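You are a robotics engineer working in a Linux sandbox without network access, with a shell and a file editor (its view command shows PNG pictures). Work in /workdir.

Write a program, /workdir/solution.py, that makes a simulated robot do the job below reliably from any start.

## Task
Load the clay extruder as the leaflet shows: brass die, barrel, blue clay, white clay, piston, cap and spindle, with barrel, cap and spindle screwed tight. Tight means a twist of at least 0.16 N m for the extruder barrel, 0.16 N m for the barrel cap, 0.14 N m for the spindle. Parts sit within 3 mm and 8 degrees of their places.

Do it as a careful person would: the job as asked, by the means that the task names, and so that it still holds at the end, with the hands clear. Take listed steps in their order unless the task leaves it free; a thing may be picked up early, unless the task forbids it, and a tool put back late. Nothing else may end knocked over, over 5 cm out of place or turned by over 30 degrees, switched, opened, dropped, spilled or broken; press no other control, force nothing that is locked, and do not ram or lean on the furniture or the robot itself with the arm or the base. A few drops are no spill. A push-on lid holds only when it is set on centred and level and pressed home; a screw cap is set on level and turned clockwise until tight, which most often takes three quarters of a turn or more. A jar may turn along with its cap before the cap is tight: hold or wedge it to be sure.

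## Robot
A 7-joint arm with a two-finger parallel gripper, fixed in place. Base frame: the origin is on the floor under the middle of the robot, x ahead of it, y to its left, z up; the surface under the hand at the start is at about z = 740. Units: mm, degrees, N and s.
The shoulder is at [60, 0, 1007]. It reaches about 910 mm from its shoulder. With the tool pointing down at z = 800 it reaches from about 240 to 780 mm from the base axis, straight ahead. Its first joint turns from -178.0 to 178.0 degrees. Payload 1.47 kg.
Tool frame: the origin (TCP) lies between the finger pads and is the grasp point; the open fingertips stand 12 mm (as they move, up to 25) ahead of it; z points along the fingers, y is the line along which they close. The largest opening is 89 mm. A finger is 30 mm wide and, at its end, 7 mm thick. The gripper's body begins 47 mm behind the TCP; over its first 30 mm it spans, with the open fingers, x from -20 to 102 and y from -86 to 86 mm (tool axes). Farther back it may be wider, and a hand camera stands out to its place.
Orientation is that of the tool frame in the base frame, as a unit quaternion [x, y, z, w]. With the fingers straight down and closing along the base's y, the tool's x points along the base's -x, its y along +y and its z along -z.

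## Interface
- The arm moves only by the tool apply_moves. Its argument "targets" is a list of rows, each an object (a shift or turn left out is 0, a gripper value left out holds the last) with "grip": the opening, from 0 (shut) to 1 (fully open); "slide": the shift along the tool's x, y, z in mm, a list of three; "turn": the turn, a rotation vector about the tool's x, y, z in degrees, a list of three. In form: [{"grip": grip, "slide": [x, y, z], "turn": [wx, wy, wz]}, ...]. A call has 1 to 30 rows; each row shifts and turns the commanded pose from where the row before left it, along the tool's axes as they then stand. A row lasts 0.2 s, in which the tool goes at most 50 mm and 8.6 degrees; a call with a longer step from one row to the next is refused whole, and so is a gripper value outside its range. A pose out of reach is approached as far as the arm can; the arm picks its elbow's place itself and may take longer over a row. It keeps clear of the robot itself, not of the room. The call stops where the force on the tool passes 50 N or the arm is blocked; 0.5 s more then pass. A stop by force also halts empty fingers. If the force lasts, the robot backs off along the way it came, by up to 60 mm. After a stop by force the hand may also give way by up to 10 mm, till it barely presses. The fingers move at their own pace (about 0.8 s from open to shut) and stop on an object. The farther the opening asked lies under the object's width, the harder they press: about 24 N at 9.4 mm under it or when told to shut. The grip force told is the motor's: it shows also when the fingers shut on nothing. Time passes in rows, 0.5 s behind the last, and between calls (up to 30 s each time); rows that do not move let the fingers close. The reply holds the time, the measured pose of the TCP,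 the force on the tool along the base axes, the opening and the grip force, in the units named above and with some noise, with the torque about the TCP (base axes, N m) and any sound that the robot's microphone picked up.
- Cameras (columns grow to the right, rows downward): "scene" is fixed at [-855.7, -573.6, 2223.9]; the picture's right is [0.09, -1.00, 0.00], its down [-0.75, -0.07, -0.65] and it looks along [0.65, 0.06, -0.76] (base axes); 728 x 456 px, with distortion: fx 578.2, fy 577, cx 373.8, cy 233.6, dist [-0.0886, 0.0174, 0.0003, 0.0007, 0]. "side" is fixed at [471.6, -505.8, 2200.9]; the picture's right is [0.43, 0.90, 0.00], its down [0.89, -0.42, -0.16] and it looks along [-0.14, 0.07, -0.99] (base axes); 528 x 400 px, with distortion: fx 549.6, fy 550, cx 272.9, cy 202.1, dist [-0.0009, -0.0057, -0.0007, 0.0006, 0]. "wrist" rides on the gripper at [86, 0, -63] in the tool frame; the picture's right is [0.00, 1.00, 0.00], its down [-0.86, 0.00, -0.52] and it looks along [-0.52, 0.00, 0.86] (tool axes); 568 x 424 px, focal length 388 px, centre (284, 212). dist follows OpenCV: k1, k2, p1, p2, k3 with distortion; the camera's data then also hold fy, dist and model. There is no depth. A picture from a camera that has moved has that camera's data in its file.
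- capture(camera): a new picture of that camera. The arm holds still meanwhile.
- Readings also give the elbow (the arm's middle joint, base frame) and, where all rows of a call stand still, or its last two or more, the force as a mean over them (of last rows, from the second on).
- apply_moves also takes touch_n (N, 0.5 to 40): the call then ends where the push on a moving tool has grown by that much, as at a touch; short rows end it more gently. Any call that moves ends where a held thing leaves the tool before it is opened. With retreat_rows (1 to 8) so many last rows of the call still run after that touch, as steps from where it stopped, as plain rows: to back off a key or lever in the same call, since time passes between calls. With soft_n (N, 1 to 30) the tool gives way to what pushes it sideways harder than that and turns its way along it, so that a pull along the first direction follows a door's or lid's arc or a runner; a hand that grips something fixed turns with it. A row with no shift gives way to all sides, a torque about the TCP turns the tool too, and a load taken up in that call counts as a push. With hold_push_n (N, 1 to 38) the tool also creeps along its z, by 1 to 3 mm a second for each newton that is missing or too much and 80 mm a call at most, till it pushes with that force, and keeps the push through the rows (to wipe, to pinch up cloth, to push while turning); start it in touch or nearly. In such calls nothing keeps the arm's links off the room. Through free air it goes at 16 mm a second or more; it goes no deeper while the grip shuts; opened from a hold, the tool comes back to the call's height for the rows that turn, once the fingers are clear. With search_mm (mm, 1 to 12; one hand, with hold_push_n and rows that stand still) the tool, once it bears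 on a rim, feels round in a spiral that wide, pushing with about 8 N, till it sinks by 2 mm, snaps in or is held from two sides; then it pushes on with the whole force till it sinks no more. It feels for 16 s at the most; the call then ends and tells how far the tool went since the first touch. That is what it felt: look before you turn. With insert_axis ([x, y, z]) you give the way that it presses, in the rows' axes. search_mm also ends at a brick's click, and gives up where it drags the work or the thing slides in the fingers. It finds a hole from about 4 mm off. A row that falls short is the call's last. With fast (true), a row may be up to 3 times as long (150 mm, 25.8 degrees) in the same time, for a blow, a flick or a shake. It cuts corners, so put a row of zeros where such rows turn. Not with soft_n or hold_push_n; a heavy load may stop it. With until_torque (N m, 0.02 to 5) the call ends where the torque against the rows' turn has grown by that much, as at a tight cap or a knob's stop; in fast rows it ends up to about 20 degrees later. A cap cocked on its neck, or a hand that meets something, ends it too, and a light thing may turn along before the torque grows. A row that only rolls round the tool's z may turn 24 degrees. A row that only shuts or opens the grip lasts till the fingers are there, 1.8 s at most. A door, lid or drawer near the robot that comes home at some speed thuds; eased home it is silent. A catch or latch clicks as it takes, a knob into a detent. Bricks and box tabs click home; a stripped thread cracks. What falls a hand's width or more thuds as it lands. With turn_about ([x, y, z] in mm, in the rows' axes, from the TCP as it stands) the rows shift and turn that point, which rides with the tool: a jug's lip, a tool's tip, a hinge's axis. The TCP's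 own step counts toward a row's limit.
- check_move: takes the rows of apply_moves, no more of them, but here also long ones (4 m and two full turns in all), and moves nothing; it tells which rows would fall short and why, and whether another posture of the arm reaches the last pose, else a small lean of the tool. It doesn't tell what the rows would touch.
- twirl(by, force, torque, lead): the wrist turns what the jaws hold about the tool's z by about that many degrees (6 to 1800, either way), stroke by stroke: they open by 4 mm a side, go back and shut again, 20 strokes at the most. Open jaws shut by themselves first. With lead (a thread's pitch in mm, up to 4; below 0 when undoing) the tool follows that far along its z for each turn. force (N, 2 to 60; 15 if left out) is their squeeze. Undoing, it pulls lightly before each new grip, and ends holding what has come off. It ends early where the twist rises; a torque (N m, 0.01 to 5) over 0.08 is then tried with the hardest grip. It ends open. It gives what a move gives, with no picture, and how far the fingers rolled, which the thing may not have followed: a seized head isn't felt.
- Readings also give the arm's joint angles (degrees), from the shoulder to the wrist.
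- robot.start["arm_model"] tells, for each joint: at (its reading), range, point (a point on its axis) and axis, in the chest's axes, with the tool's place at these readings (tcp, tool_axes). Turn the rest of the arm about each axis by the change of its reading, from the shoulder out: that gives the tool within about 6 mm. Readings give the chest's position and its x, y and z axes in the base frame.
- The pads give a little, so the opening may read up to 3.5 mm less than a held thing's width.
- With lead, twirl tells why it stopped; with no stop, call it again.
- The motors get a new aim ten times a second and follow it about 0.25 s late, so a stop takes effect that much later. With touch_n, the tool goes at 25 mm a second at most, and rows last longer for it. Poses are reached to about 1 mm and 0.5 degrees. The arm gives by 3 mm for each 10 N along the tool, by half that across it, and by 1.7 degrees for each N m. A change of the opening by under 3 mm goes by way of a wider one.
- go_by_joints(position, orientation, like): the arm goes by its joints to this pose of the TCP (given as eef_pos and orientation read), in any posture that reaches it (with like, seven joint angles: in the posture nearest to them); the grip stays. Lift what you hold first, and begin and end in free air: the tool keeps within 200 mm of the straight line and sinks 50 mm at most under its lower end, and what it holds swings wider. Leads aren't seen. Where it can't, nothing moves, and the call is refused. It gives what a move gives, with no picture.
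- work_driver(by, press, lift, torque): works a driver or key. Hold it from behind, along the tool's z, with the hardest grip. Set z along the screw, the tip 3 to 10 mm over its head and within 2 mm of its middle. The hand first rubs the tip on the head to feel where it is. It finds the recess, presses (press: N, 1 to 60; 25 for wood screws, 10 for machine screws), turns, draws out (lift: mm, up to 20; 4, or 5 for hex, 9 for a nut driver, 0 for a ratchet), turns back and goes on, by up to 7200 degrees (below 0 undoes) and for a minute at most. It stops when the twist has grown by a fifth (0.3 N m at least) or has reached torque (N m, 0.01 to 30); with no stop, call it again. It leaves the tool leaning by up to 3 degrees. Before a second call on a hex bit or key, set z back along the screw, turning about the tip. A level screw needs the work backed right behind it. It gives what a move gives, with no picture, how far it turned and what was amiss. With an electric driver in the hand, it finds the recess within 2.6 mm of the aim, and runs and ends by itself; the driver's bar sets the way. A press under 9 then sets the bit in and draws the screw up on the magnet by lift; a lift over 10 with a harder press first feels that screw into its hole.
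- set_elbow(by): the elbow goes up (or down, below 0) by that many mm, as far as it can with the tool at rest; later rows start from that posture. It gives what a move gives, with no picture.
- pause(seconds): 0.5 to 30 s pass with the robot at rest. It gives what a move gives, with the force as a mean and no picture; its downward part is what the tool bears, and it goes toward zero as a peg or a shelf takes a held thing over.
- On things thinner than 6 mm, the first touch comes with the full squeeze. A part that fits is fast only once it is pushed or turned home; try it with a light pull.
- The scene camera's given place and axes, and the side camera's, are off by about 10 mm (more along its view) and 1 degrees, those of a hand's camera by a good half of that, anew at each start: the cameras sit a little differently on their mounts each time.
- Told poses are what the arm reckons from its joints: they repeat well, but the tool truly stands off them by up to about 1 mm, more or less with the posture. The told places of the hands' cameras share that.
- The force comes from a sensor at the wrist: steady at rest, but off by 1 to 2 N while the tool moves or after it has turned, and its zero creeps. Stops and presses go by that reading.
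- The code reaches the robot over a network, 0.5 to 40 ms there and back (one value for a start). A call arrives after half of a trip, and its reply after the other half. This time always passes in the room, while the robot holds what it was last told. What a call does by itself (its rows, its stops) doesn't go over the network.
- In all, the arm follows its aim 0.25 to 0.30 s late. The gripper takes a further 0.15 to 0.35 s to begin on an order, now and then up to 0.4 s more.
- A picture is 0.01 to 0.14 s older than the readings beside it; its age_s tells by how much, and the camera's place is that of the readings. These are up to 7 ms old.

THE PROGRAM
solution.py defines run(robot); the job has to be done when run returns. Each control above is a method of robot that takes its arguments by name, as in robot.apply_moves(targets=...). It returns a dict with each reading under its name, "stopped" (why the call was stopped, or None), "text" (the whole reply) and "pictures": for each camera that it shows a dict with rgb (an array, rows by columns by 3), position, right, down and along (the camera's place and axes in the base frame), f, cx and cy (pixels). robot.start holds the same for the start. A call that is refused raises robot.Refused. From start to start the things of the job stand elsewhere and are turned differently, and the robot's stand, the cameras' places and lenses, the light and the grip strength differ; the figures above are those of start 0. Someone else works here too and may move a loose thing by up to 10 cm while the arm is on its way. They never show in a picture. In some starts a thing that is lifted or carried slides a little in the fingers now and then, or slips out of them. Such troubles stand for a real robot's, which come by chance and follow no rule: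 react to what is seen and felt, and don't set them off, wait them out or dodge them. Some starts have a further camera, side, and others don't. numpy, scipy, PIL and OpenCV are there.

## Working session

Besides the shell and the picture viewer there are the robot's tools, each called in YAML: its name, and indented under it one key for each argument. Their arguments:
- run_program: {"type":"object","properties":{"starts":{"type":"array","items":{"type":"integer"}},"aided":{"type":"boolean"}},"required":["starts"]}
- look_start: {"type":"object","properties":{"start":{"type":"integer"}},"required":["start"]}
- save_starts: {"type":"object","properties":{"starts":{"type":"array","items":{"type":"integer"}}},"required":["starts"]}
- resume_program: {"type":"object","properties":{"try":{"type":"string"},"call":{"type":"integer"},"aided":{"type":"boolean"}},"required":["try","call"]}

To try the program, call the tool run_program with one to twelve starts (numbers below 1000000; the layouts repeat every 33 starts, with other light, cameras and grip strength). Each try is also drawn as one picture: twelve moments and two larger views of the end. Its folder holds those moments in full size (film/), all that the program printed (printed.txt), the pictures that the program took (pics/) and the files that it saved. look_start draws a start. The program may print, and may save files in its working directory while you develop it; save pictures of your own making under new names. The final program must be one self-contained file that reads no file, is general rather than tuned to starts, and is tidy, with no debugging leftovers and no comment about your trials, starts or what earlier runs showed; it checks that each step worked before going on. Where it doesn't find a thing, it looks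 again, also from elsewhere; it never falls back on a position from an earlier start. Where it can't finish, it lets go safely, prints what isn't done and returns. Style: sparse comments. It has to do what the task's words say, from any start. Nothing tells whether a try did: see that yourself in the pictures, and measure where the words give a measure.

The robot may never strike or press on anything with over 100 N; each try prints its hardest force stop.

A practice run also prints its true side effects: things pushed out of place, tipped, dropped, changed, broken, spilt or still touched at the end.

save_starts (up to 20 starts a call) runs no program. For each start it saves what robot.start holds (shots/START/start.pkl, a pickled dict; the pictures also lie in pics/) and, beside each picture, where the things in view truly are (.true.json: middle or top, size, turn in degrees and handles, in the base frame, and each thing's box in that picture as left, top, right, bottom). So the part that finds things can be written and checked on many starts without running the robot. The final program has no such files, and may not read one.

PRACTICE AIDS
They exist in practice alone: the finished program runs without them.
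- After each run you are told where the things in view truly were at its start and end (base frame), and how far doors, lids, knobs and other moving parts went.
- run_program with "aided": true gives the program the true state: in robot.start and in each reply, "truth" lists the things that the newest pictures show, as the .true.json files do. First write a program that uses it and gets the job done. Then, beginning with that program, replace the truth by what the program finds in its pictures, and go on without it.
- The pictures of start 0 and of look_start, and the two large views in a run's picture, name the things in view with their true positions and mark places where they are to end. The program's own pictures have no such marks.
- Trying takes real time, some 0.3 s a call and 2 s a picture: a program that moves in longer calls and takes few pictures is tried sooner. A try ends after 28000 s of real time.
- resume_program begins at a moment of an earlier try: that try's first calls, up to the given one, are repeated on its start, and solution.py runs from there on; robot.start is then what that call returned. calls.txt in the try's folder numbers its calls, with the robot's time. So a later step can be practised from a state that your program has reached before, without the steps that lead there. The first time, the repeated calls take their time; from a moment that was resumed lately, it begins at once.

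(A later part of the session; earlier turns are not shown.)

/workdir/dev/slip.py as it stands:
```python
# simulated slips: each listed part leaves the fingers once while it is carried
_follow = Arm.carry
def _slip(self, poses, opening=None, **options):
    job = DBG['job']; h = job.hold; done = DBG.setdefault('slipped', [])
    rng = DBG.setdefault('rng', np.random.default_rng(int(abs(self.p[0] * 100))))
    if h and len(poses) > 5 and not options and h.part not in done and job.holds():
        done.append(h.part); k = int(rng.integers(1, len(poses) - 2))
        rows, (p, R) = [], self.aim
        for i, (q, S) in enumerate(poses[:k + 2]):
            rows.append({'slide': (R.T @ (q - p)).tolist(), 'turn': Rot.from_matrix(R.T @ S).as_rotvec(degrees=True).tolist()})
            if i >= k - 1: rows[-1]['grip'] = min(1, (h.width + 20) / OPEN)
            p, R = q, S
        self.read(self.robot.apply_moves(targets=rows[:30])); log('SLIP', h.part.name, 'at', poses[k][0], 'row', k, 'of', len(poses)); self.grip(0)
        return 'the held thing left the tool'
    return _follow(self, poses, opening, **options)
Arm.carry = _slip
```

```bash
cd /workdir; for k in 13 15; do echo == $k; grep -v '^   \. ' runs/025_start$k/log.txt | sed -n '/^calibrated/,$p' | grep -v -E '^(  HOLD|see_|touch|felt|twirl)' | cut -c1-165 | head -52; done
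```

```text
== 13
calibrated [ 0.9  0.5 -5.2  0.5 -0.  -0.1] [ 306.3 -511.8  814. ]
plan brass die 2.3 [-116.   -0.    0.] theta 0 52
confirm brass die 0.38 [ 1.2 -0.8  0. ]
  TRUE brass die [577.0, -375.0, 774.0] tilt 0 yaw -117.0 err [-1.6  0.1  0. ] 
SLIP brass die at [ 513.  -423.6  904.7] row 3 of 11
TROUBLE brass die the held thing left the tool
find brass die [(0.44, 180, ([ 458. , -379.4,  752. ])), (0.29, 0, ([ 459.5, -378.9,  752. ])), (0.28, 55, ([ 415.5, -304. ,  753.4])), (0.26, 55, ([ 456.4, -376.8, 
  TRUE brass die [459.0, -380.0, 752.0] tilt 180 yaw 169.0 err [-1.   0.6  0. ] 
find brass die [(0.37, 180, ([ 458. , -379.6,  752. ])), (0.16, 0, ([ 459.8, -382.4,  752. ])), (0.14, 55, ([ 458.8, -386.3,  753.4])), (0.11, 90, ([ 459.3, -380.7, 
  TRUE brass die [459.0, -380.0, 752.0] tilt 180 yaw 169.0 err [-1.   0.4  0. ] 
plan brass die 10.1 [ 66. -30.   0.] theta 150 52
confirm brass die 0.33 [0.1 1.  0. ]
  TRUE brass die [459.0, -380.0, 752.0] tilt 180 yaw 169.0 err [-1.   1.4  0. ] 
put down brass die [ 527.8 -185.7  764.4] [0.3 0.9 0. ]
find brass die [(0.27, 55, ([ 412.9, -306.2,  753.4])), (0.22, 55, ([ 530.3, -160.7,  753.4])), (0.21, 90, ([ 531.6, -158.9,  758. ])), (0.19, 55, ([ 432.6, -291. , 
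  TRUE brass die [528.0, -173.0, 758.0] tilt 90 yaw 160.0 err [-115.1 -133.2   -4.6] 
find brass die [(0.17, 55, ([ 419.4, -312.2,  753.4])), (0.1, 90, ([ 418.7, -305.3,  758. ])), (0.03, 55, ([ 376.5, -317. ,  789.4])), (0.02, 55, ([ 397.5, -322.5,  
find brass die [(0.22, 55, ([ 530.3, -160.7,  753.4])), (0.21, 90, ([ 531.6, -158.9,  758. ])), (0.16, 55, ([ 431.5, -289.3,  789.4])), (0.16, 55, ([ 420.1, -321.9, 
  TRUE brass die [528.0, -173.0, 758.0] tilt 90 yaw 160.0 err [ 2.3 12.3 -4.6] 
find brass die [(0.34, 90, ([ 526.6, -172.3,  758. ])), (0.16, 55, ([ 534.3, -172.1,  753.4])), (0.02, 55, ([ 535.4, -153.2,  789.4])), (0.02, 55, ([ 544.6, -178.7, 
  TRUE brass die [528.0, -173.0, 758.0] tilt 90 yaw 160.0 err [-1.4  0.7  0. ] 1.4
plan brass die 6.0 [ 71. -30.   0.] theta 60 52
confirm brass die 0.40 [-1.   1.7  0. ]
  TRUE brass die [528.0, -173.0, 758.0] tilt 90 yaw 160.0 err [-1.4  2.   0. ] -3.7
put down brass die [ 533.  -172.1  740.2] [0. 0. 1.]
plan brass die 0.7 [-20.  -0.   0.] theta 0 52
confirm brass die 0.38 [-1.5 -1.2  0. ]
  TRUE brass die [534.0, -173.0, 752.0] tilt 0 yaw -11.0 err [-2.5 -0.2  0. ] 
mounted brass die [-0.7 -0.4 -0.7] edges 0.35 like 0.91
  TRUE brass die [307.0, -513.0, 812.0] tilt 0 yaw -84.0 err [-0.7  1.2  0. ] 
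plan barrel 0.5 [-100.   -0.    0.] theta 0 57
confirm barrel 0.29 [-0.1 -0.4  0. ]
  TRUE barrel [322.0, -457.0, 792.0] tilt 0 yaw 47.0 err [-1.9  0.1  0.5] 
SLIP barrel at [ 286.7 -411.7  957.4] row 3 of 11
TROUBLE barrel the held thing left the tool
find barrel [(0.32, 0, ([ 288.8, -405.9,  792.2])), (0.15, 180, ([ 287.8, -397.5,  792.2])), (0.14, 93, ([  81.9, -253.5,  763.8])), (0.09, 93, ([ 127.1, -383.6,  76
  TRUE barrel [290.0, -407.0, 792.0] tilt 0 yaw 46.0 err [-1.2  1.1  0.5] 
find barrel [(0.36, 0, ([ 288.8, -406.1,  792.2])), (0.12, 180, ([ 286.9, -413.5,  792.2])), (0.08, 93, ([ 324.4, -401.3,  763.8])), (0.08, 93, ([ 334.1, -398.8,  76
  TRUE barrel [290.0, -407.0, 792.0] tilt 0 yaw 46.0 err [-1.2  0.9  0.5] 
plan barrel 0.2 [-61.  -0.   0.] theta 0 57
confirm barrel 0.38 [ 0.  -0.1  0. ]
  TRUE barrel [290.0, -407.0, 792.0] tilt 0 yaw 46.0 err [-1.2  0.8  0.5] 
mounted barrel [ 0.   0.  -0.9] edges 0.37 like 0.86
  TRUE barrel [308.0, -513.0, 853.0] tilt 0 yaw 42.0 err [-1.7  1.2 -0.5] 
plan blue clay 1.0 [-49.  -0.   0.] theta 0 47
confirm blue clay 0.50 [ 0.3 -0.9  0. ]
  TRUE blue clay [363.0, -350.0, 753.0] tilt 0 yaw -125.0 err [-1.6  0.5  0.5] 
SLIP blue clay at [ 336.7 -447.4  980.3] row 6 of 9
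TROUBLE blue clay the held thing left the tool
mounted blue clay [-1.1  0.   0. ] edges 0.62 like 0.01
find blue clay [(0.43, 0, ([ 322. , -467.6,  753.5])), (0.2, 90, ([ 321.1, -467.6,  755.7])), (0.11, 90, ([ 185.1, -280.1,  755.7])), (0.07, 90, ([ 170.5, -350.2,  7
  TRUE blue clay [323.0, -469.0, 753.0] tilt 180 yaw -39.0 err [-1.   1.4  0.5] 
== 15
calibrated [-2.5 -5.2 10.6  0.5  0.5  0.2] [513.5 307.3 814. ]
plan brass die 4.8 [115.   8.   0.] theta 8 52
confirm brass die 0.38 [-2.7  5.4  0. ]
  TRUE brass die [471.0, 595.0, 774.0] tilt 0 yaw -43.0 err [-2.2  5.5  0. ] 
SLIP brass die at [466.  481.1 906.7] row 5 of 15
TROUBLE brass die the held thing left the tool
find brass die [(0.37, 55, ([467.6, 491.8, 753.4])), (0.32, 55, ([402.9, 336.8, 753.4])), (0.14, 90, ([400.2, 342.4, 758. ])), (0.14, 55, ([407.9, 348.6, 789.4]))]
  TRUE brass die [467.0, 492.0, 753.0] tilt 55 yaw -148.0 err [ 0.6 -0.2  0.4] 
find brass die [(0.35, 55, ([467.5, 491.7, 753.4])), (0.11, 90, ([470.1, 500.7, 758. ])), (0.08, 55, ([482.5, 509.4, 789.4])), (0.03, 0, ([469.7, 501. , 752. ]))]
  TRUE brass die [467.0, 492.0, 753.0] tilt 55 yaw -148.0 err [ 0.5 -0.3  0.4] 
plan brass die 7.3 [72. 60.  0.] theta 5 52
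confirm brass die 0.40 [ 0.3 -0.3  0. ]
  TRUE brass die [467.0, 492.0, 753.0] tilt 55 yaw -148.0 err [ 1.1 -0.7  0.4] 
put down brass die [400.3 478.1 740.4] [0. 0. 1.]
plan brass die 0.3 [55. -0.  0.] theta 0 52
confirm brass die 0.38 [ 0.7 -0.4  0. ]
  TRUE brass die [400.0, 478.0, 752.0] tilt 0 yaw -153.0 err [ 1.1 -0.3  0. ] 
mounted brass die [-0.2  0.2 -0.7] edges 0.34 like 0.91
  TRUE brass die [513.0, 308.0, 812.0] tilt 0 yaw -175.0 err [ 0.5 -0.7  0. ] 
plan barrel 1.4 [119.  -0.   0.] theta 0 57
confirm barrel 0.37 [-0.4 -0.5  0. ]
  TRUE barrel [664.0, 329.0, 792.0] tilt 0 yaw 56.0 err [ 0.2 -0.1  0.5] 
SLIP barrel at [581.  320.2 958.9] row 8 of 14
TROUBLE barrel the held thing left the tool
mounted barrel [-1.5  2.2 -7.1] edges 0.11 like 0.70
find barrel [(0.26, 93, ([595.3, 185.3, 763.8])), (0.17, 93, ([318.9, 202.2, 763.8])), (0.17, 0, ([583.7, 227.7, 792.2])), (0.16, 93, ([593.7, 193.2, 763.8]))]
  TRUE barrel [594.0, 186.0, 764.0] tilt 93 yaw -162.0 err [ 1.4 -1.  -0.2] -179.3
find barrel [(0.3, 93, ([595.1, 185.8, 763.8])), (0.3, 93, ([595.1, 185.8, 763.8])), (0.19, 93, ([593.9, 189.8, 763.8])), (0.14, 93, ([608.4, 162.1, 763.8]))]
  TRUE barrel [594.0, 186.0, 764.0] tilt 93 yaw -162.0 err [ 1.2 -0.4 -0.2] -179.4
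plan barrel 6.4 [109.  40.   0.] theta -53 57
confirm barrel 0.24 [0.3 0.2 0. ]
  TRUE barrel [594.0, 186.0, 764.0] tilt 93 yaw -162.0 err [ 1.5 -0.2 -0.2] -179.4
put down barrel [ 738.5 -115.1  765.2] [-0.4  0.9  0. ]
find barrel [(0.22, 93, ([544.8, -67.2, 763.8])), (0.22, 93, ([544.8, -67.2, 763.8])), (0.19, 93, ([511.3, -19.7, 763.8])), (0.14, 93, ([ 491.9, -120.2,  763.8]))]
  TRUE barrel [711.0, -68.0, 764.0] tilt 93 yaw 25.0 err [-166.2    1.1   -0.2] 157.0
find barrel [(0.07, 180, ([573.2, -66.8, 792.2])), (0.06, 93, ([594.2, -25.3, 763.8])), (0.05, 93, ([510.4, -46.6, 763.8])), (0.04, 0, ([585. , -56. , 792.2]))]
find barrel [(0.22, 93, ([544.8, -67.2, 763.8])), (0.19, 93, ([511.3, -19.7, 763.8])), (0.14, 93, ([ 491.9, -120.2,  763.8])), (0.13, 93, ([ 496.5, -149.8,  763.8]))
  TRUE barrel [711.0, -68.0, 764.0] tilt 93 yaw 25.0 err [-166.2    1.1   -0.2] 157.0
find barrel [(0.08, 180, ([576.3, -65.4, 792.2])), (0.07, 93, ([525. , -67.5, 763.8])), (0.06, 93, ([594.6, -26. , 763.8])), (0.04, 0, ([585.7, -56.4, 792.2]))]
find barrel [(0.22, 93, ([544.8, -67.2, 763.8])), (0.19, 93, ([511.3, -19.7, 763.8])), (0.14, 93, ([ 491.9, -120.2,  763.8])), (0.13, 93, ([ 496.5, -149.8,  763.8]))
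  TRUE barrel [711.0, -68.0, 764.0] tilt 93 yaw 25.0 err [-166.2    1.1   -0.2] 157.0
find barrel [(0.07, 0, ([530.5, -25.8, 792.2])), (0.07, 93, ([524.2, -67. , 763.8])), (0.06, 93, ([594.5, -25.6, 763.8])), (0.05, 180, ([522.6, -62.2, 792.2]))]
find blue clay [(0.52, 0, ([572.1,  19.3, 753.5])), (0.1, 0, ([633.8, 106.7, 753.5])), (0.08, 0, ([547.5, 198.1, 753.5])), (0.04, 0, ([698.8, -47.5, 753.5]))]
  TRUE blue clay [571.0, 20.0, 753.0] tilt 0 yaw -19.0 err [ 1.1 -0.7  0.5] 
find piston [(0.46, 0, ([405.6, 339.4, 751. ])), (0.03, 0, ([1020.9,  305. ,  751. ])), (0.02, 0, ([ 750.6, -234.5,  751. ])), (0.02, 0, ([ 761.2, -244.8,  751. ]))]
  TRUE piston [403.0, 342.0, 751.0] tilt 0 yaw 32.0 err [ 2.6 -2.6  0. ] 
find white clay [(0.38, 0, ([633.8, 106.7, 753.5])), (0.15, 0, ([1167.6,  157.4,  753.5])), (0.13, 0, ([1201.1,  127.7,  753.5])), (0.12, 0, ([698.8, -47.5, 753.5]))
  TRUE white clay [634.0, 108.0, 753.0] tilt 0 yaw 95.0 err [-0.2 -1.3  0.5] 
find cap [(0.34, 0, ([536.8, 198.3, 754.7])), (0.1, 0, ([692.9, -34.8, 754.7])), (0.08, 0, ([297.4, 221.6, 754.7])), (0.08, 0, ([254.1, 249.2, 754.7]))]
  TRUE cap [537.0, 198.0, 755.0] tilt 0 yaw 112.0 err [-0.2  0.3  0. ] 
find spindle [(0.3, 90, ([234.2, 538.7, 763. ])), (0.26, 90, ([236.8, 538.9, 763. ])), (0.15, 90, ([518.9, 356.1, 763. ])), (0.14, 90, ([495.1, 332.9, 763. ]))]
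  TRUE spindle [233.0, 540.0, 763.0] tilt 90 yaw 7.0 err [ 1.2 -1.3  0. ] -0.4
```

```bash
cd /workdir; grep -v '^   \. ' runs/025_start13/log.txt | sed -n '/^SLIP blue/,$p' | grep -v -E '^(  HOLD|  TRUE|see_|touch|felt|twirl)' | cut -c1-165 | head -12;  for k in 16 17; do echo == $k; grep -v '^   \. ' runs/025_start$k/log.txt | sed -n '/^calibrated/,$p' | grep -v -E '^(  HOLD|see_|touch|felt|twirl)' | cut -c1-150 | head -$((k==16?44:22)); done
```

```text
SLIP blue clay at [ 336.7 -447.4  980.3] row 6 of 9
TROUBLE blue clay the held thing left the tool
mounted blue clay [-1.1  0.   0. ] edges 0.62 like 0.01
find blue clay [(0.43, 0, ([ 322. , -467.6,  753.5])), (0.2, 90, ([ 321.1, -467.6,  755.7])), (0.11, 90, ([ 185.1, -280.1,  755.7])), (0.07, 90, ([ 170.5, -350.2,  7
find blue clay [(0.02, 90, ([ 314.8, -480. ,  755.7])), (0.02, 90, ([ 308.8, -440.8,  755.7])), (0.01, 90, ([ 289.2, -462.9,  755.7]))]
find blue clay [(0.11, 90, ([ 185.1, -280.1,  755.7])), (0.08, 90, ([ 235.9, -225.3,  755.7])), (0.07, 90, ([ 170.5, -350.2,  755.7])), (0.07, 0, ([ 187.5, -278.6,  
find piston [(0.46, 0, ([ 415.3, -309.5,  751. ])), (0.08, 0, ([  228.6, -1064.6,   751. ])), (0.01, 0, ([ -43.3, -973.3,  751. ])), (0.0, 0, ([  -20.8, -1003.1,   7
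find white clay [(0.54, 0, ([  80.1, -539.4,  753.5])), (0.14, 0, ([ 873.2, -226. ,  753.5])), (0.12, 0, ([ 788. , -350. ,  753.5])), (0.08, 0, ([  147.3, -1133.3,  
find cap [(0.42, 0, ([ 220.1, -494.8,  754.7])), (0.11, 0, ([ 265.1, -234.8,  754.7])), (0.09, 0, ([ 324.2, -176.1,  754.7])), (0.07, 0, ([ 252.2, -261.3,  754.7]))]
find spindle [(0.3, 90, ([ 413.5, -509.7,  763. ])), (0.14, 90, ([ 292. , -533.9,  763. ])), (0.14, 90, ([ 339. , -507.9,  763. ])), (0.11, 90, ([ 303.5, -545.3,  76
find blue clay [(0.47, 0, ([ 321.5, -467.6,  753.5])), (0.2, 90, ([ 321.8, -466.6,  755.7])), (0.08, 90, ([   26.5, -1110.5,   755.7])), (0.08, 90, ([  -25.2, -1045.
find blue clay [(0.02, 90, ([ 316.8, -480.3,  755.7])), (0.02, 90, ([ 307.2, -442.6,  755.7])), (0.02, 90, ([ 290.8, -461. ,  755.7])), (0.01, 90, ([ 360.9, -462.8, 
== 16
calibrated [ 2.  -1.5 -6.  -0.3 -0.1  0.2] [477.5 342.3 814. ]
plan brass die 2.1 [130.  -0.   0.] theta 0 52
confirm brass die 0.49 [0.6 0.5 0. ]
  TRUE brass die [365.0, 532.0, 774.0] tilt 0 yaw -46.0 err [ 0.  -0.6  0. ] 
SLIP brass die at [389.  501.  904.8] row 3 of 15
TROUBLE brass die the held thing left the tool
find brass die [(0.17, 55, ([364.7, 526.9, 789.4])), (0.15, 55, ([361.2, 540.9, 753.4])), (0.12, 90, ([353.9, 510.3, 758. ])), (0.07, 90, ([421.3, 431
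find blue clay [(0.6, 0, ([583.1, 261.2, 753.5])), (0.11, 0, ([599.9, 100.6, 753.5])), (0.11, 0, ([428.7, 228.8, 753.5])), (0.03, 0, ([ 823. , -180.7,
  TRUE blue clay [583.0, 263.0, 753.0] tilt 0 yaw -10.0 err [ 0.1 -1.8  0.5] 
find piston [(0.54, 0, ([204.4, 532.5, 751. ])), (0.06, 0, ([1049.7,  100.9,  751. ])), (0.03, 0, ([990.3,  42.4, 751. ])), (0.01, 0, ([919.8, 367. , 
  TRUE piston [205.0, 534.0, 751.0] tilt 0 yaw 118.0 err [-0.6 -1.5  0. ] 
find white clay [(0.52, 0, ([428.7, 228.8, 753.5])), (0.18, 0, ([103.7, 421.6, 753.5])), (0.18, 0, ([132.2, 383.7, 753.5])), (0.16, 0, ([907.3, 359.5,
  TRUE white clay [429.0, 231.0, 753.0] tilt 0 yaw -92.0 err [-0.3 -2.2  0.5] 
find cap [(0.45, 0, ([589.3, 100.1, 754.7])), (0.12, 0, ([499.3, 530.2, 754.7])), (0.08, 0, ([418.2,  92.5, 754.7])), (0.07, 0, ([329.5, 185.3, 754.7]
  TRUE cap [589.0, 102.0, 755.0] tilt 0 yaw -49.0 err [ 0.3 -1.9  0. ] 
find barrel [(0.32, 0, ([499.1, 529.6, 792.2])), (0.11, 0, ([432.3, 243.4, 792.2])), (0.05, 0, ([454.4, 219. , 792.2]))]
  TRUE barrel [499.0, 532.0, 792.0] tilt 0 yaw 174.0 err [ 0.1 -2.4  0.5] 
find spindle [(0.26, 90, ([242.6, 446.4, 763. ])), (0.14, 90, ([469.4, 358.9, 763. ])), (0.14, 90, ([493.1, 333.2, 763. ])), (0.12, 90, ([502. , 354.6
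  TRUE spindle [242.0, 448.0, 763.0] tilt 90 yaw -164.0 err [ 0.6 -1.6  0. ] 0.0
find brass die [(0.24, 55, ([199.6, 536.7, 753.4])), (0.19, 55, ([370.2, 523. , 789.4])), (0.17, 90, ([ 719.4, -190. ,  758. ])), (0.16, 55, ([361.7, 
  TRUE brass die [370.0, 525.0, 787.0] tilt 68 yaw -83.0 err [-170.4   11.7  -33.6] 
find brass die [(0.18, 55, ([200.4, 533.2, 753.4])), (0.12, 90, ([206.5, 538.5, 758. ])), (0.03, 55, ([222.8, 519.6, 789.4])), (0.03, 55, ([227.6, 528
find brass die [(0.19, 55, ([370.2, 523. , 789.4])), (0.17, 55, ([220.8, 538.3, 753.4])), (0.17, 90, ([ 719.4, -190. ,  758. ])), (0.16, 55, ([361.7, 
  TRUE brass die [370.0, 525.0, 787.0] tilt 68 yaw -83.0 err [ 0.2 -2.   2.4] 
find brass die [(0.19, 55, ([367.8, 526. , 789.4])), (0.08, 55, ([355. , 520.7, 753.4])), (0.08, 90, ([355.6, 507.2, 758. ])), (0.01, 180, ([369., 529
  TRUE brass die [370.0, 525.0, 787.0] tilt 68 yaw -83.0 err [-2.2  1.   2.4] 
plan brass die 6.4 [135. -30.   0.] theta 25 52
confirm brass die 0.42 [-4.4  3.9  0. ]
  TRUE brass die [370.0, 525.0, 787.0] tilt 68 yaw -83.0 err [-5.6  5.7  2.4] 
put down brass die [675.6 -26.4 748.5] [-0.  0.  1.]
plan brass die 0.3 [-2. -0.  0.] theta 0 52
confirm brass die 0.61 [-3.1  3.7  0. ]
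  TRUE brass die [672.0, -22.0, 752.0] tilt 0 yaw 106.0 err [ 0.5 -0.7  0. ] 
mounted brass die [ 0.3 -0.4  0.2] edges 0.48 like 0.93
  TRUE brass die [477.0, 343.0, 812.0] tilt 0 yaw 148.0 err [ 0.5 -0.7  0. ] 
plan barrel 1.0 [50. -0.  0.] theta 0 57
confirm barrel 0.33 [-0.4  0.8  0. ]
  TRUE barrel [499.0, 532.0, 792.0] tilt 0 yaw 174.0 err [-0.3 -1.6  0.5] 
SLIP barrel at [492.6 414.3 959.4] row 5 of 8
TROUBLE barrel the held thing left the tool
mounted barrel [-1.7  2.1 -4.6] edges 0.13 like 0.70
find barrel [(0.23, 93, ([613.5, 439.8, 763.8])), (0.21, 180, ([609.6, 443.1, 792.2])), (0.19, 93, ([586.5, 437.1, 763.8])), (0.16, 180, ([660.4, 415.
  TRUE barrel [612.0, 446.0, 764.0] tilt 93 yaw 90.0 err [ 1.7 -6.2 -0.2] 14.6
find barrel [(0.37, 93, ([613. , 445.1, 763.8])), (0.37, 93, ([613. , 445.3, 763.8])), (0.37, 93, ([613. , 445.3, 763.8])), (0.07, 180, ([591. , 412.2
== 17
calibrated [-2.8 -2.1 -0.6 -0.2 -0.1 -0.1] [406.7 272.3 814. ]
plan brass die 2.2 [140.  -0.   0.] theta 0 52
confirm brass die 0.41 [-0.3  0.1  0. ]
  TRUE brass die [248.0, 520.0, 774.0] tilt 0 yaw -42.0 err [-0.4 -0.2  0. ] 
SLIP brass die at [394.2 312.4 904.9] row 12 of 16
TROUBLE brass die the held thing left the tool
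mounted brass die [ 0.9 -1.2 -9.2] edges 0.28 like 0.11
find brass die [(0.28, 55, ([290.3, 373.9, 753.4])), (0.17, 55, ([297. , 371.4, 789.4])), (0.12, 90, ([282. , 532.1, 758. ])), (0.11, 90, ([300. , 368
  TRUE brass die [152.0, 102.0, 59.0] tilt 55 yaw -121.0 err [138.3 271.9 694.4] 
find brass die [(0.16, 55, ([288.2, 368.6, 753.4])), (0.11, 90, ([294.2, 373. , 758. ])), (0.04, 55, ([305.8, 389.2, 789.4])), (0.02, 55, ([271. , 340
find brass die [(0.13, 55, ([300.4, 368.2, 789.4])), (0.12, 55, ([313.3, 368.2, 753.4])), (0.12, 90, ([282. , 532.1, 758. ])), (0.1, 55, ([283.7, 357.
find blue clay [(0.53, 0, ([249.2, 300.9, 753.5])), (0.17, 0, ([889.9, 294.7, 753.5])), (0.08, 0, ([1062.7,   63.9,  753.5])), (0.08, 0, ([599.8, -30.
  TRUE blue clay [250.0, 301.0, 753.0] tilt 0 yaw -105.0 err [-0.8 -0.1  0.5] 
find piston [(0.55, 0, ([291.5, 369.8, 751. ])), (0.02, 0, ([1023. ,   76.4,  751. ])), (0.02, 0, ([982.4,  44.7, 751. ])), (0.01, 0, ([ 722.2, -225.2
  TRUE piston [293.0, 370.0, 751.0] tilt 0 yaw -149.0 err [-1.5 -0.2  0. ] 
find white clay [(0.52, 0, ([486.6, 190.2, 753.5])), (0.1, 0, ([244.6, 752.8, 753.5])), (0.07, 0, ([ 513.9, -133.5,  753.5]))]
  TRUE white clay [487.0, 190.0, 753.0] tilt 0 yaw 29.0 err [-0.4  0.2  0.5] 
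find cap [(0.39, 0, ([591.4, -24.5, 754.7])), (0.12, 0, ([529.4, 111.9, 754.7])), (0.07, 0, ([106.2, 272.3, 754.7])), (0.06, 0, ([ 86.7, 823.4, 754.7]
  TRUE cap [591.0, -25.0, 755.0] tilt 0 yaw -59.0 err [0.4 0.5 0. ] 
find barrel [(0.35, 0, ([529.9, 111.8, 792.2])), (0.09, 0, ([863.6, 303.2, 792.2])), (0.06, 0, ([312.4, 804.3, 792.2])), (0.05, 0, ([330.6, 785.8, 792
  TRUE barrel [530.0, 112.0, 792.0] tilt 0 yaw 105.0 err [-0.1 -0.2  0.5] 
find spindle [(0.31, 90, ([419.2, 470. , 763. ])), (0.16, 90, ([427.7, 317.6, 763. ])), (0.14, 90, ([411.8, 326. , 763. ])), (0.12, 90, ([455.9, 292. 
```

```bash
cd /workdir && ls && wc -l src/*.py dev/*.py
```

```text
__pycache__
dev
pics
runs
shots
show.py
solution.py
src
src_v1
src_v2
src_v3
start0
    74 src/a_geom.py
   212 src/b_view.py
   202 src/c_find.py
   115 src/d_arm.py
   145 src/e_room.py
   704 src/f_job.py
    73 dev/base.py
    39 dev/cal0.py
    38 dev/dbg.py
    17 dev/drops.py
    24 dev/e1.py
    23 dev/e10.py
    15 dev/e11.py
    27 dev/e2.py
    16 dev/e3.py
    20 dev/e4.py
    24 dev/e5.py
    16 dev/e6.py
    53 dev/e7.py
    20 dev/e8.py
    30 dev/e9.py
    23 dev/h.py
    16 dev/mos.py
    22 dev/pk.py
     8 dev/sheet.py
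    16 dev/slip.py
     8 dev/sp.py
     9 dev/st.py
     9 dev/t1.py
    15 dev/t10.py
    31 dev/t11.py
    21 dev/t12.py
    19 dev/t13.py
    33 dev/t14.py
    21 dev/t15.py
    22 dev/t16.py
    28 dev/t17.py
    21 dev/t18.py
    17 dev/t19.py
    17 dev/t2.py
    30 dev/t20.py
    36 dev/t21.py
    14 dev/t22.py
    13 dev/t23.py
    16 dev/t24.py
     8 dev/t25.py
    30 dev/t26.py
    13 dev/t3.py
     8 dev/t4.py
    14 dev/t5.py
    13 dev/t6.py
    16 dev/t7.py
    20 dev/t8.py
     9 dev/t9.py
    57 dev/vis0.py
  2540 total
```

```bash
cd /workdir && cat src/a_geom.py src/b_view.py
```

```text
"""Loads the clay extruder: die, barrel, blue clay, white clay, piston, cap, spindle."""
from contextlib import suppress
from dataclasses import dataclass
from heapq import merge
from itertools import chain, islice

import cv2
import numpy as np
from scipy.optimize import least_squares, minimize
from scipy.spatial.transform import Rotation as Rot

TABLE = 740.0
UP = np.array([0.0, 0.0, 1.0])
SIDE = np.array([0.0, 1.0, 0.0])
SHOULDER = np.array([60.0, 0.0, 1007.0])
CAMERA = np.array([86.0, 0.0, -63.0])
GAZE = np.array([-0.5164, 0.0, 0.8564])
FLIP = np.diag([1.0, -1.0, -1.0])
OPEN = 88.8

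# The stand's boss: height of its top over the table, outer and inner radius.
BOSS_TOP, BOSS_RADII = 74.0, (18.5, 10.5)
# How far the spindle's red ring is from its tip.
RING = 21.9
# The holes of the die rack, in its frame.
HOLES = np.array([(x, 0, 0) for x in (-75, -25, 25, 75)])


def wrap(angle):
    return (angle + 180) % 360 - 180


def unit(v):
    return v / (np.linalg.norm(v, axis=-1, keepdims=True) + 1e-12)


def dot(a, b):
    return (a * b).sum(-1)


def square_to(v, axis):
    return unit(v - dot(v, axis)[..., None] * axis)


def heading(angle):
    angle = np.radians(angle)
    return np.stack([np.cos(angle), np.sin(angle), np.zeros_like(angle)], -1)


def bearing(v):
    return np.degrees(np.arctan2(v[1], v[0]))


def azimuth(p):
    return bearing(p[:2] - SHOULDER[:2])


def level(p, z):
    return np.array([p[0], p[1], z], float)


def attitude(yaw, tilt=0.0, lean=0.0):
    """Tool axes: x towards yaw, the fingers swung from straight down towards x by tilt."""
    return Rot.from_euler('ZXY', [yaw, lean, -tilt], degrees=True).as_matrix() @ FLIP


def angles(R):
    yaw, lean, tilt = Rot.from_matrix(R @ FLIP).as_euler('ZXY', degrees=True)
    return np.array([yaw, -tilt, lean])


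def circle(centre, radius, n=72):
    return centre + radius * heading(np.arange(n) * 360 / n)


class View:
    """A wrist picture. The shared array `mount` corrects the camera's told place and axes."""

    def __init__(self, picture, mount, gap=OPEN):
        self.mount, self.gap, self.fields = mount, gap, {}
        self.focal = picture['f']
        self.middle = np.array([picture['cx'], picture['cy']])
        u, _, vt = np.linalg.svd(np.column_stack([picture[k] for k in ('right', 'down', 'along')]))
        self.told_axes, self.told_place = u @ vt, np.array(picture['position'], float)
        self.image = cv2.GaussianBlur(picture['rgb'].astype(np.float32), (0, 0), 0.7)
        self.size = np.array(self.image.shape[1::-1])
        self.update()

    def update(self):
        self.axes = self.told_axes @ Rot.from_rotvec(self.mount[3:], degrees=True).as_matrix()
        self.place = self.told_place + self.told_axes @ self.mount[:3]

    def pixel(self, points):
        q = (points - self.place) @ self.axes
        return q[..., :2] / np.maximum(q[..., 2:], 1.0) * self.focal + self.middle

    def point(self, uv, z):
        rays = np.concatenate([(uv - self.middle) / self.focal, np.ones(uv.shape[:-1] + (1,))], -1) @ self.axes.T
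        return self.place + rays * ((z - self.place[2]) / rays[..., 2:])

    def sample(self, uv, image=None):
        image = self.image if image is None else image
        flat = uv.astype(np.float32).reshape(-1, uv.shape[-2], 2)
        out = [cv2.remap(image, flat[i:i + 30000], None, cv2.INTER_LINEAR, borderMode=cv2.BORDER_REPLICATE)
               for i in range(0, len(flat), 30000)]
        return np.concatenate(out).reshape(uv.shape[:-1] + image.shape[2:])

    def shows(self, uv):
        """Whether pixels are in the picture and clear of the fingers."""
        u, v = uv[..., 0], uv[..., 1]
        fingers = (v > 260) & (np.abs(u - self.middle[0]) > 1.45 * self.gap)
        return (u > 1) & (v > 1) & (u < self.size[0] - 2) & (v < self.size[1] - 2) & ~fingers

    def match(self, points, tangents, shifts, blur):
        """For each shift of a curve, how much of it lies on edges of its direction, and how much is in view.

        Points without a tangent ask for texture of any direction.
        """
        if blur not in self.fields:
            self.fields[blur] = edge_field(self.image, blur)
        middle = points + shifts.mean(0)
        tx, ty = unit(self.pixel(middle + 0.5 * tangents) - self.pixel(middle)).T
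        uv = self.pixel(points + shifts[:, None])
        field, seen = self.sample(uv, self.fields[blur]), self.shows(uv)
        wanted = np.column_stack([ty * ty - tx * tx, -2 * tx * ty, 0.6 * ~tangents.any(1)])
        return (dot(field, wanted) * seen).sum(1), seen.sum(1)


def edge_field(image, blur=0):
    """Edge direction as a doubled angle, of length near 1 on clear edges of either polarity, and texture."""
    gx = cv2.Sobel(image, cv2.CV_32F, 1, 0) / 8
    gy = cv2.Sobel(image, cv2.CV_32F, 0, 1) / 8
    energy, noise = dot(gx, gx) + dot(gy, gy), 4 + (0.03 * image.mean(-1)) ** 2
    scale = (cv2.dilate(energy, np.ones((5, 5), np.uint8)) if blur else energy) + noise
    field = np.dstack([(dot(gx, gx) - dot(gy, gy)) / scale, 2 * dot(gx, gy) / scale, energy / (energy + 3 * noise)])
    return cv2.GaussianBlur(field, (0, 0), blur) * max(1, blur) ** 0.75 if blur else field


def tones(image):
    """Log lightness, redness and yellowness."""
    r, g, b = np.moveaxis(np.log(image + 8), -1, 0)
    return np.stack([(r + g + b) / 3, r + b - 2 * g, (r + g) / 2 - b], -1)


class Grid:
    """A level raster on which pictures are laid flat at a chosen height."""

    def __init__(self, centre, half, pitch=1.5, yaw=0.0):
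        self.pitch = pitch
        x, y = np.meshgrid(*[np.arange(-h, h + pitch / 2, pitch) for h in np.broadcast_to(half, 2)])
        self.xy = (centre + x[..., None] * heading(yaw) + y[..., None] * heading(yaw + 90))[..., :2]

    def lay(self, view, z):
        uv = view.pixel(np.dstack([self.xy, np.full(self.xy.shape[:2], z)]))
        return view.sample(uv), view.shows(uv)

    def polar(self, radius):
        n = int(radius / self.pitch + 3)
        y, x = np.mgrid[-n:n + 1, -n:n + 1] * self.pitch
        return np.hypot(x, y), np.arctan2(y, x)

    def mean(self, image, inner, outer):
        r, _ = self.polar(outer)
        kernel = ((r >= inner) & (r <= outer)).astype(np.float32)
        return cv2.filter2D(image.astype(np.float32), -1, kernel / kernel.sum(), borderType=cv2.BORDER_CONSTANT)

    def rings(self, image, radii):
        r, phi = self.polar(max(radii))
        kernel = sum(np.exp(-0.5 * ((r - q) / (0.8 * self.pitch)) ** 2) / q for q in radii)
        kernel /= kernel.sum()
        field = edge_field(image)
        return (cv2.filter2D(field[..., 0], -1, kernel * np.cos(2 * phi))
                + cv2.filter2D(field[..., 1], -1, kernel * np.sin(2 * phi)))

    def peaks(self, score, count):
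        tops = np.flatnonzero(score >= cv2.dilate(score, np.ones((int(14 / self.pitch) * 2 + 1,) * 2, np.uint8)))
        tops = tops[np.argsort(-score.flat[tops])[:count]]
        return [(self.xy.reshape(-1, 2)[i], float(score.flat[i])) for i in tops]


def spot_boss(view, around=None, reach=400):
    """The best place for a steel ring on a red plate, and its score."""
    z = TABLE + BOSS_TOP
    grid = Grid(view.point(view.middle, z) if around is None else around, reach + 35, 1.0 if reach < 100 else 1.5)
    image, seen = grid.lay(view, z)
    red = tones(grid.lay(view, z - 14)[0])[..., 1]
    red = np.clip((red - np.median(tones(view.image)[..., 1])) / 0.3, 0, 1)
    plate = np.clip(grid.mean(red, 21, 29) / 0.6, 0, 1)
    steel = np.clip(1.6 - 1.6 * grid.mean(red, 0, 10), 0, 1)
    xy, score = grid.peaks(grid.rings(image, BOSS_RADII) * plate * steel * (grid.mean(seen, 0, 30) > 0.98), 1)[0]
    return level(xy, z), score


def section(radius, lobe, count):
    """Points and tangents round a circle with six lobes of that depth."""
    phi = np.linspace(0, 2 * np.pi, count, endpoint=False)
    out, r = heading(np.degrees(phi)), (radius + lobe * np.cos(6 * phi))[:, None]
    return r * out, unit(r * np.cross(UP, out) - 6 * lobe * np.sin(6 * phi)[:, None] * out)


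class Shape:
    """Stacked cylinders (from, to, radius, depth of six lobes) with further circles (height, radius) on them.

    The lowest cylinder may be threaded up to some height, or widen by a share `taper` per mm.
    """

    def __init__(self, tubes, marks=(), bevel=0.0, thread=0, taper=0.0):
        self.tubes = [(*tube, 0)[:4] for tube in tubes]
        self.bevel, self.taper, self.length = bevel, taper, tubes[-1][1]
        self.rings = [(h, r - bevel, lobe) for low, high, r, lobe in self.tubes for h in (low + bevel, high - bevel)]
        self.rings += [(*mark, 0) for mark in marks]
        circles = [(h, *section(r, lobe, int(2.5 * r + 12 * lobe) + 4)) for h, r, lobe in self.rings]
        self.points = np.vstack([points + h * UP for h, points, _ in circles])
        self.tangents = np.vstack([tangents for _, _, tangents in circles])
        self.walls = [section(r, lobe, 240) for _, _, r, lobe in self.tubes]
        self.thread = np.arange(1, thread, 0.7)[:, None] * UP

    def outline(self, foot, axis, eye, tips=None):
        """Points and tangents of the edges that can be seen from eye. A lobe points along tips, by default level."""
        tips = square_to(np.cross(axis, UP) + [1e-6, 0, 0] if tips is None else tips, axis)
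        frame = np.array([tips, np.cross(axis, tips), axis])
        eye, lines = frame @ (eye - foot), []
        for (low, high, _, _), (points, tangents) in zip(self.tubes, self.walls):
            facing = np.cross(eye - points, tangents)[:, 2] > 0
            heights = np.arange(low + 1 + self.bevel, high - self.bevel, 2.0)[:, None] * UP
            lines += [heights + point for point in ((points + np.roll(points, 1, 0)) / 2)[facing != np.roll(facing, 1)]]
        points = np.vstack([self.points] + lines)
        tangents = np.vstack([self.tangents, np.tile(UP, (len(points) - len(self.points), 1))])
        x, y, h = np.moveaxis(points[:, None] + unit(eye - points)[:, None] * np.geomspace(1, 120, 24)[:, None], -1, 0)
        r, wave, skin = np.hypot(x, y), np.cos(6 * np.arctan2(y, x)), self.bevel + 0.1
        hidden = np.any([(h > low + skin) & (h < high - skin) & (r < radius + lobe * wave - skin)
                         for low, high, radius, lobe in self.tubes], (0, 2))
        stem = self.tubes[0][1]
        points[:, :2] *= 1 + self.taper * (points[:, 2:] - stem / 2) * (points[:, 2:] < stem)
        texture = self.thread if np.linalg.norm(eye - self.length / 2 * UP) > 135 else self.thread[:0]
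        return foot + np.vstack([points[~hidden], texture]) @ frame, np.vstack([tangents[~hidden], 0 * texture]) @ frame

    def score(self, views, foot, axis, shifts=np.zeros((1, 3)), blur=0.7, tips=None):
        hits, seen, least = 0, 0, 0
        for view in views:
            points, tangents = self.outline(foot, axis, view.place, tips)
            hit, count = view.match(points, tangents, shifts, blur)
            hits, seen, least = hits + hit, seen + count, max(least, 0.8 * len(points))
        return hits / np.maximum(seen, least)

    def locate(self, views, foot, axis, reach, directions=np.eye(3)[:2], tips=None):
        """The best place for the foot within reach along the directions, and the score there."""
        pixel = min(np.linalg.norm(view.place - foot) / view.focal for view in views)
        for blur, half, step in ((1.2, reach, 1.2 * pixel), (0.7, 2 * pixel, 0.5 * pixel), (0.7, 0.5 * pixel, 0.15 * pixel)):
            shifts = lattice(half, step, len(directions)) @ directions
            scores = self.score(views, foot, axis, shifts, blur, tips)
            foot = foot + shifts[scores.argmax()]
        return foot, float(scores.max())


def lattice(half, step, dimensions=2):
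    count = int(np.ceil(half / step))
    return np.stack(np.meshgrid(*[np.arange(-count, count + 1) * step] * dimensions), -1).reshape(-1, dimensions)


BOSS = Shape([(-0.5, 0, BOSS_RADII[0])], [(0, BOSS_RADII[1])])


def calibrate(views, mount, boss):
    """Fits the camera's mount and the boss's place to where each view shows the boss."""
    sights = []
    for view in views:
        centre, score = spot_boss(view, boss, 25)
        if score > 0.5:
            centre, _ = BOSS.locate([view], centre, UP, 2)
            sights.append((view, view.pixel(centre)))

    def errors(x):
        mount[:] = x[:6]
        out = [x[:3] / 7, x[3:6] / 0.6]
        for view, uv in sights:
            view.update()
            out.append(view.pixel(level(x[6:], boss[2])) - uv)
        return np.concatenate(out)

    x = least_squares(errors, np.append(mount, boss[:2]), loss='soft_l1', f_scale=2).x
    errors(x)
    for view in views:
        view.update()
    return level(x[6:], boss[2]), len(sights)
```

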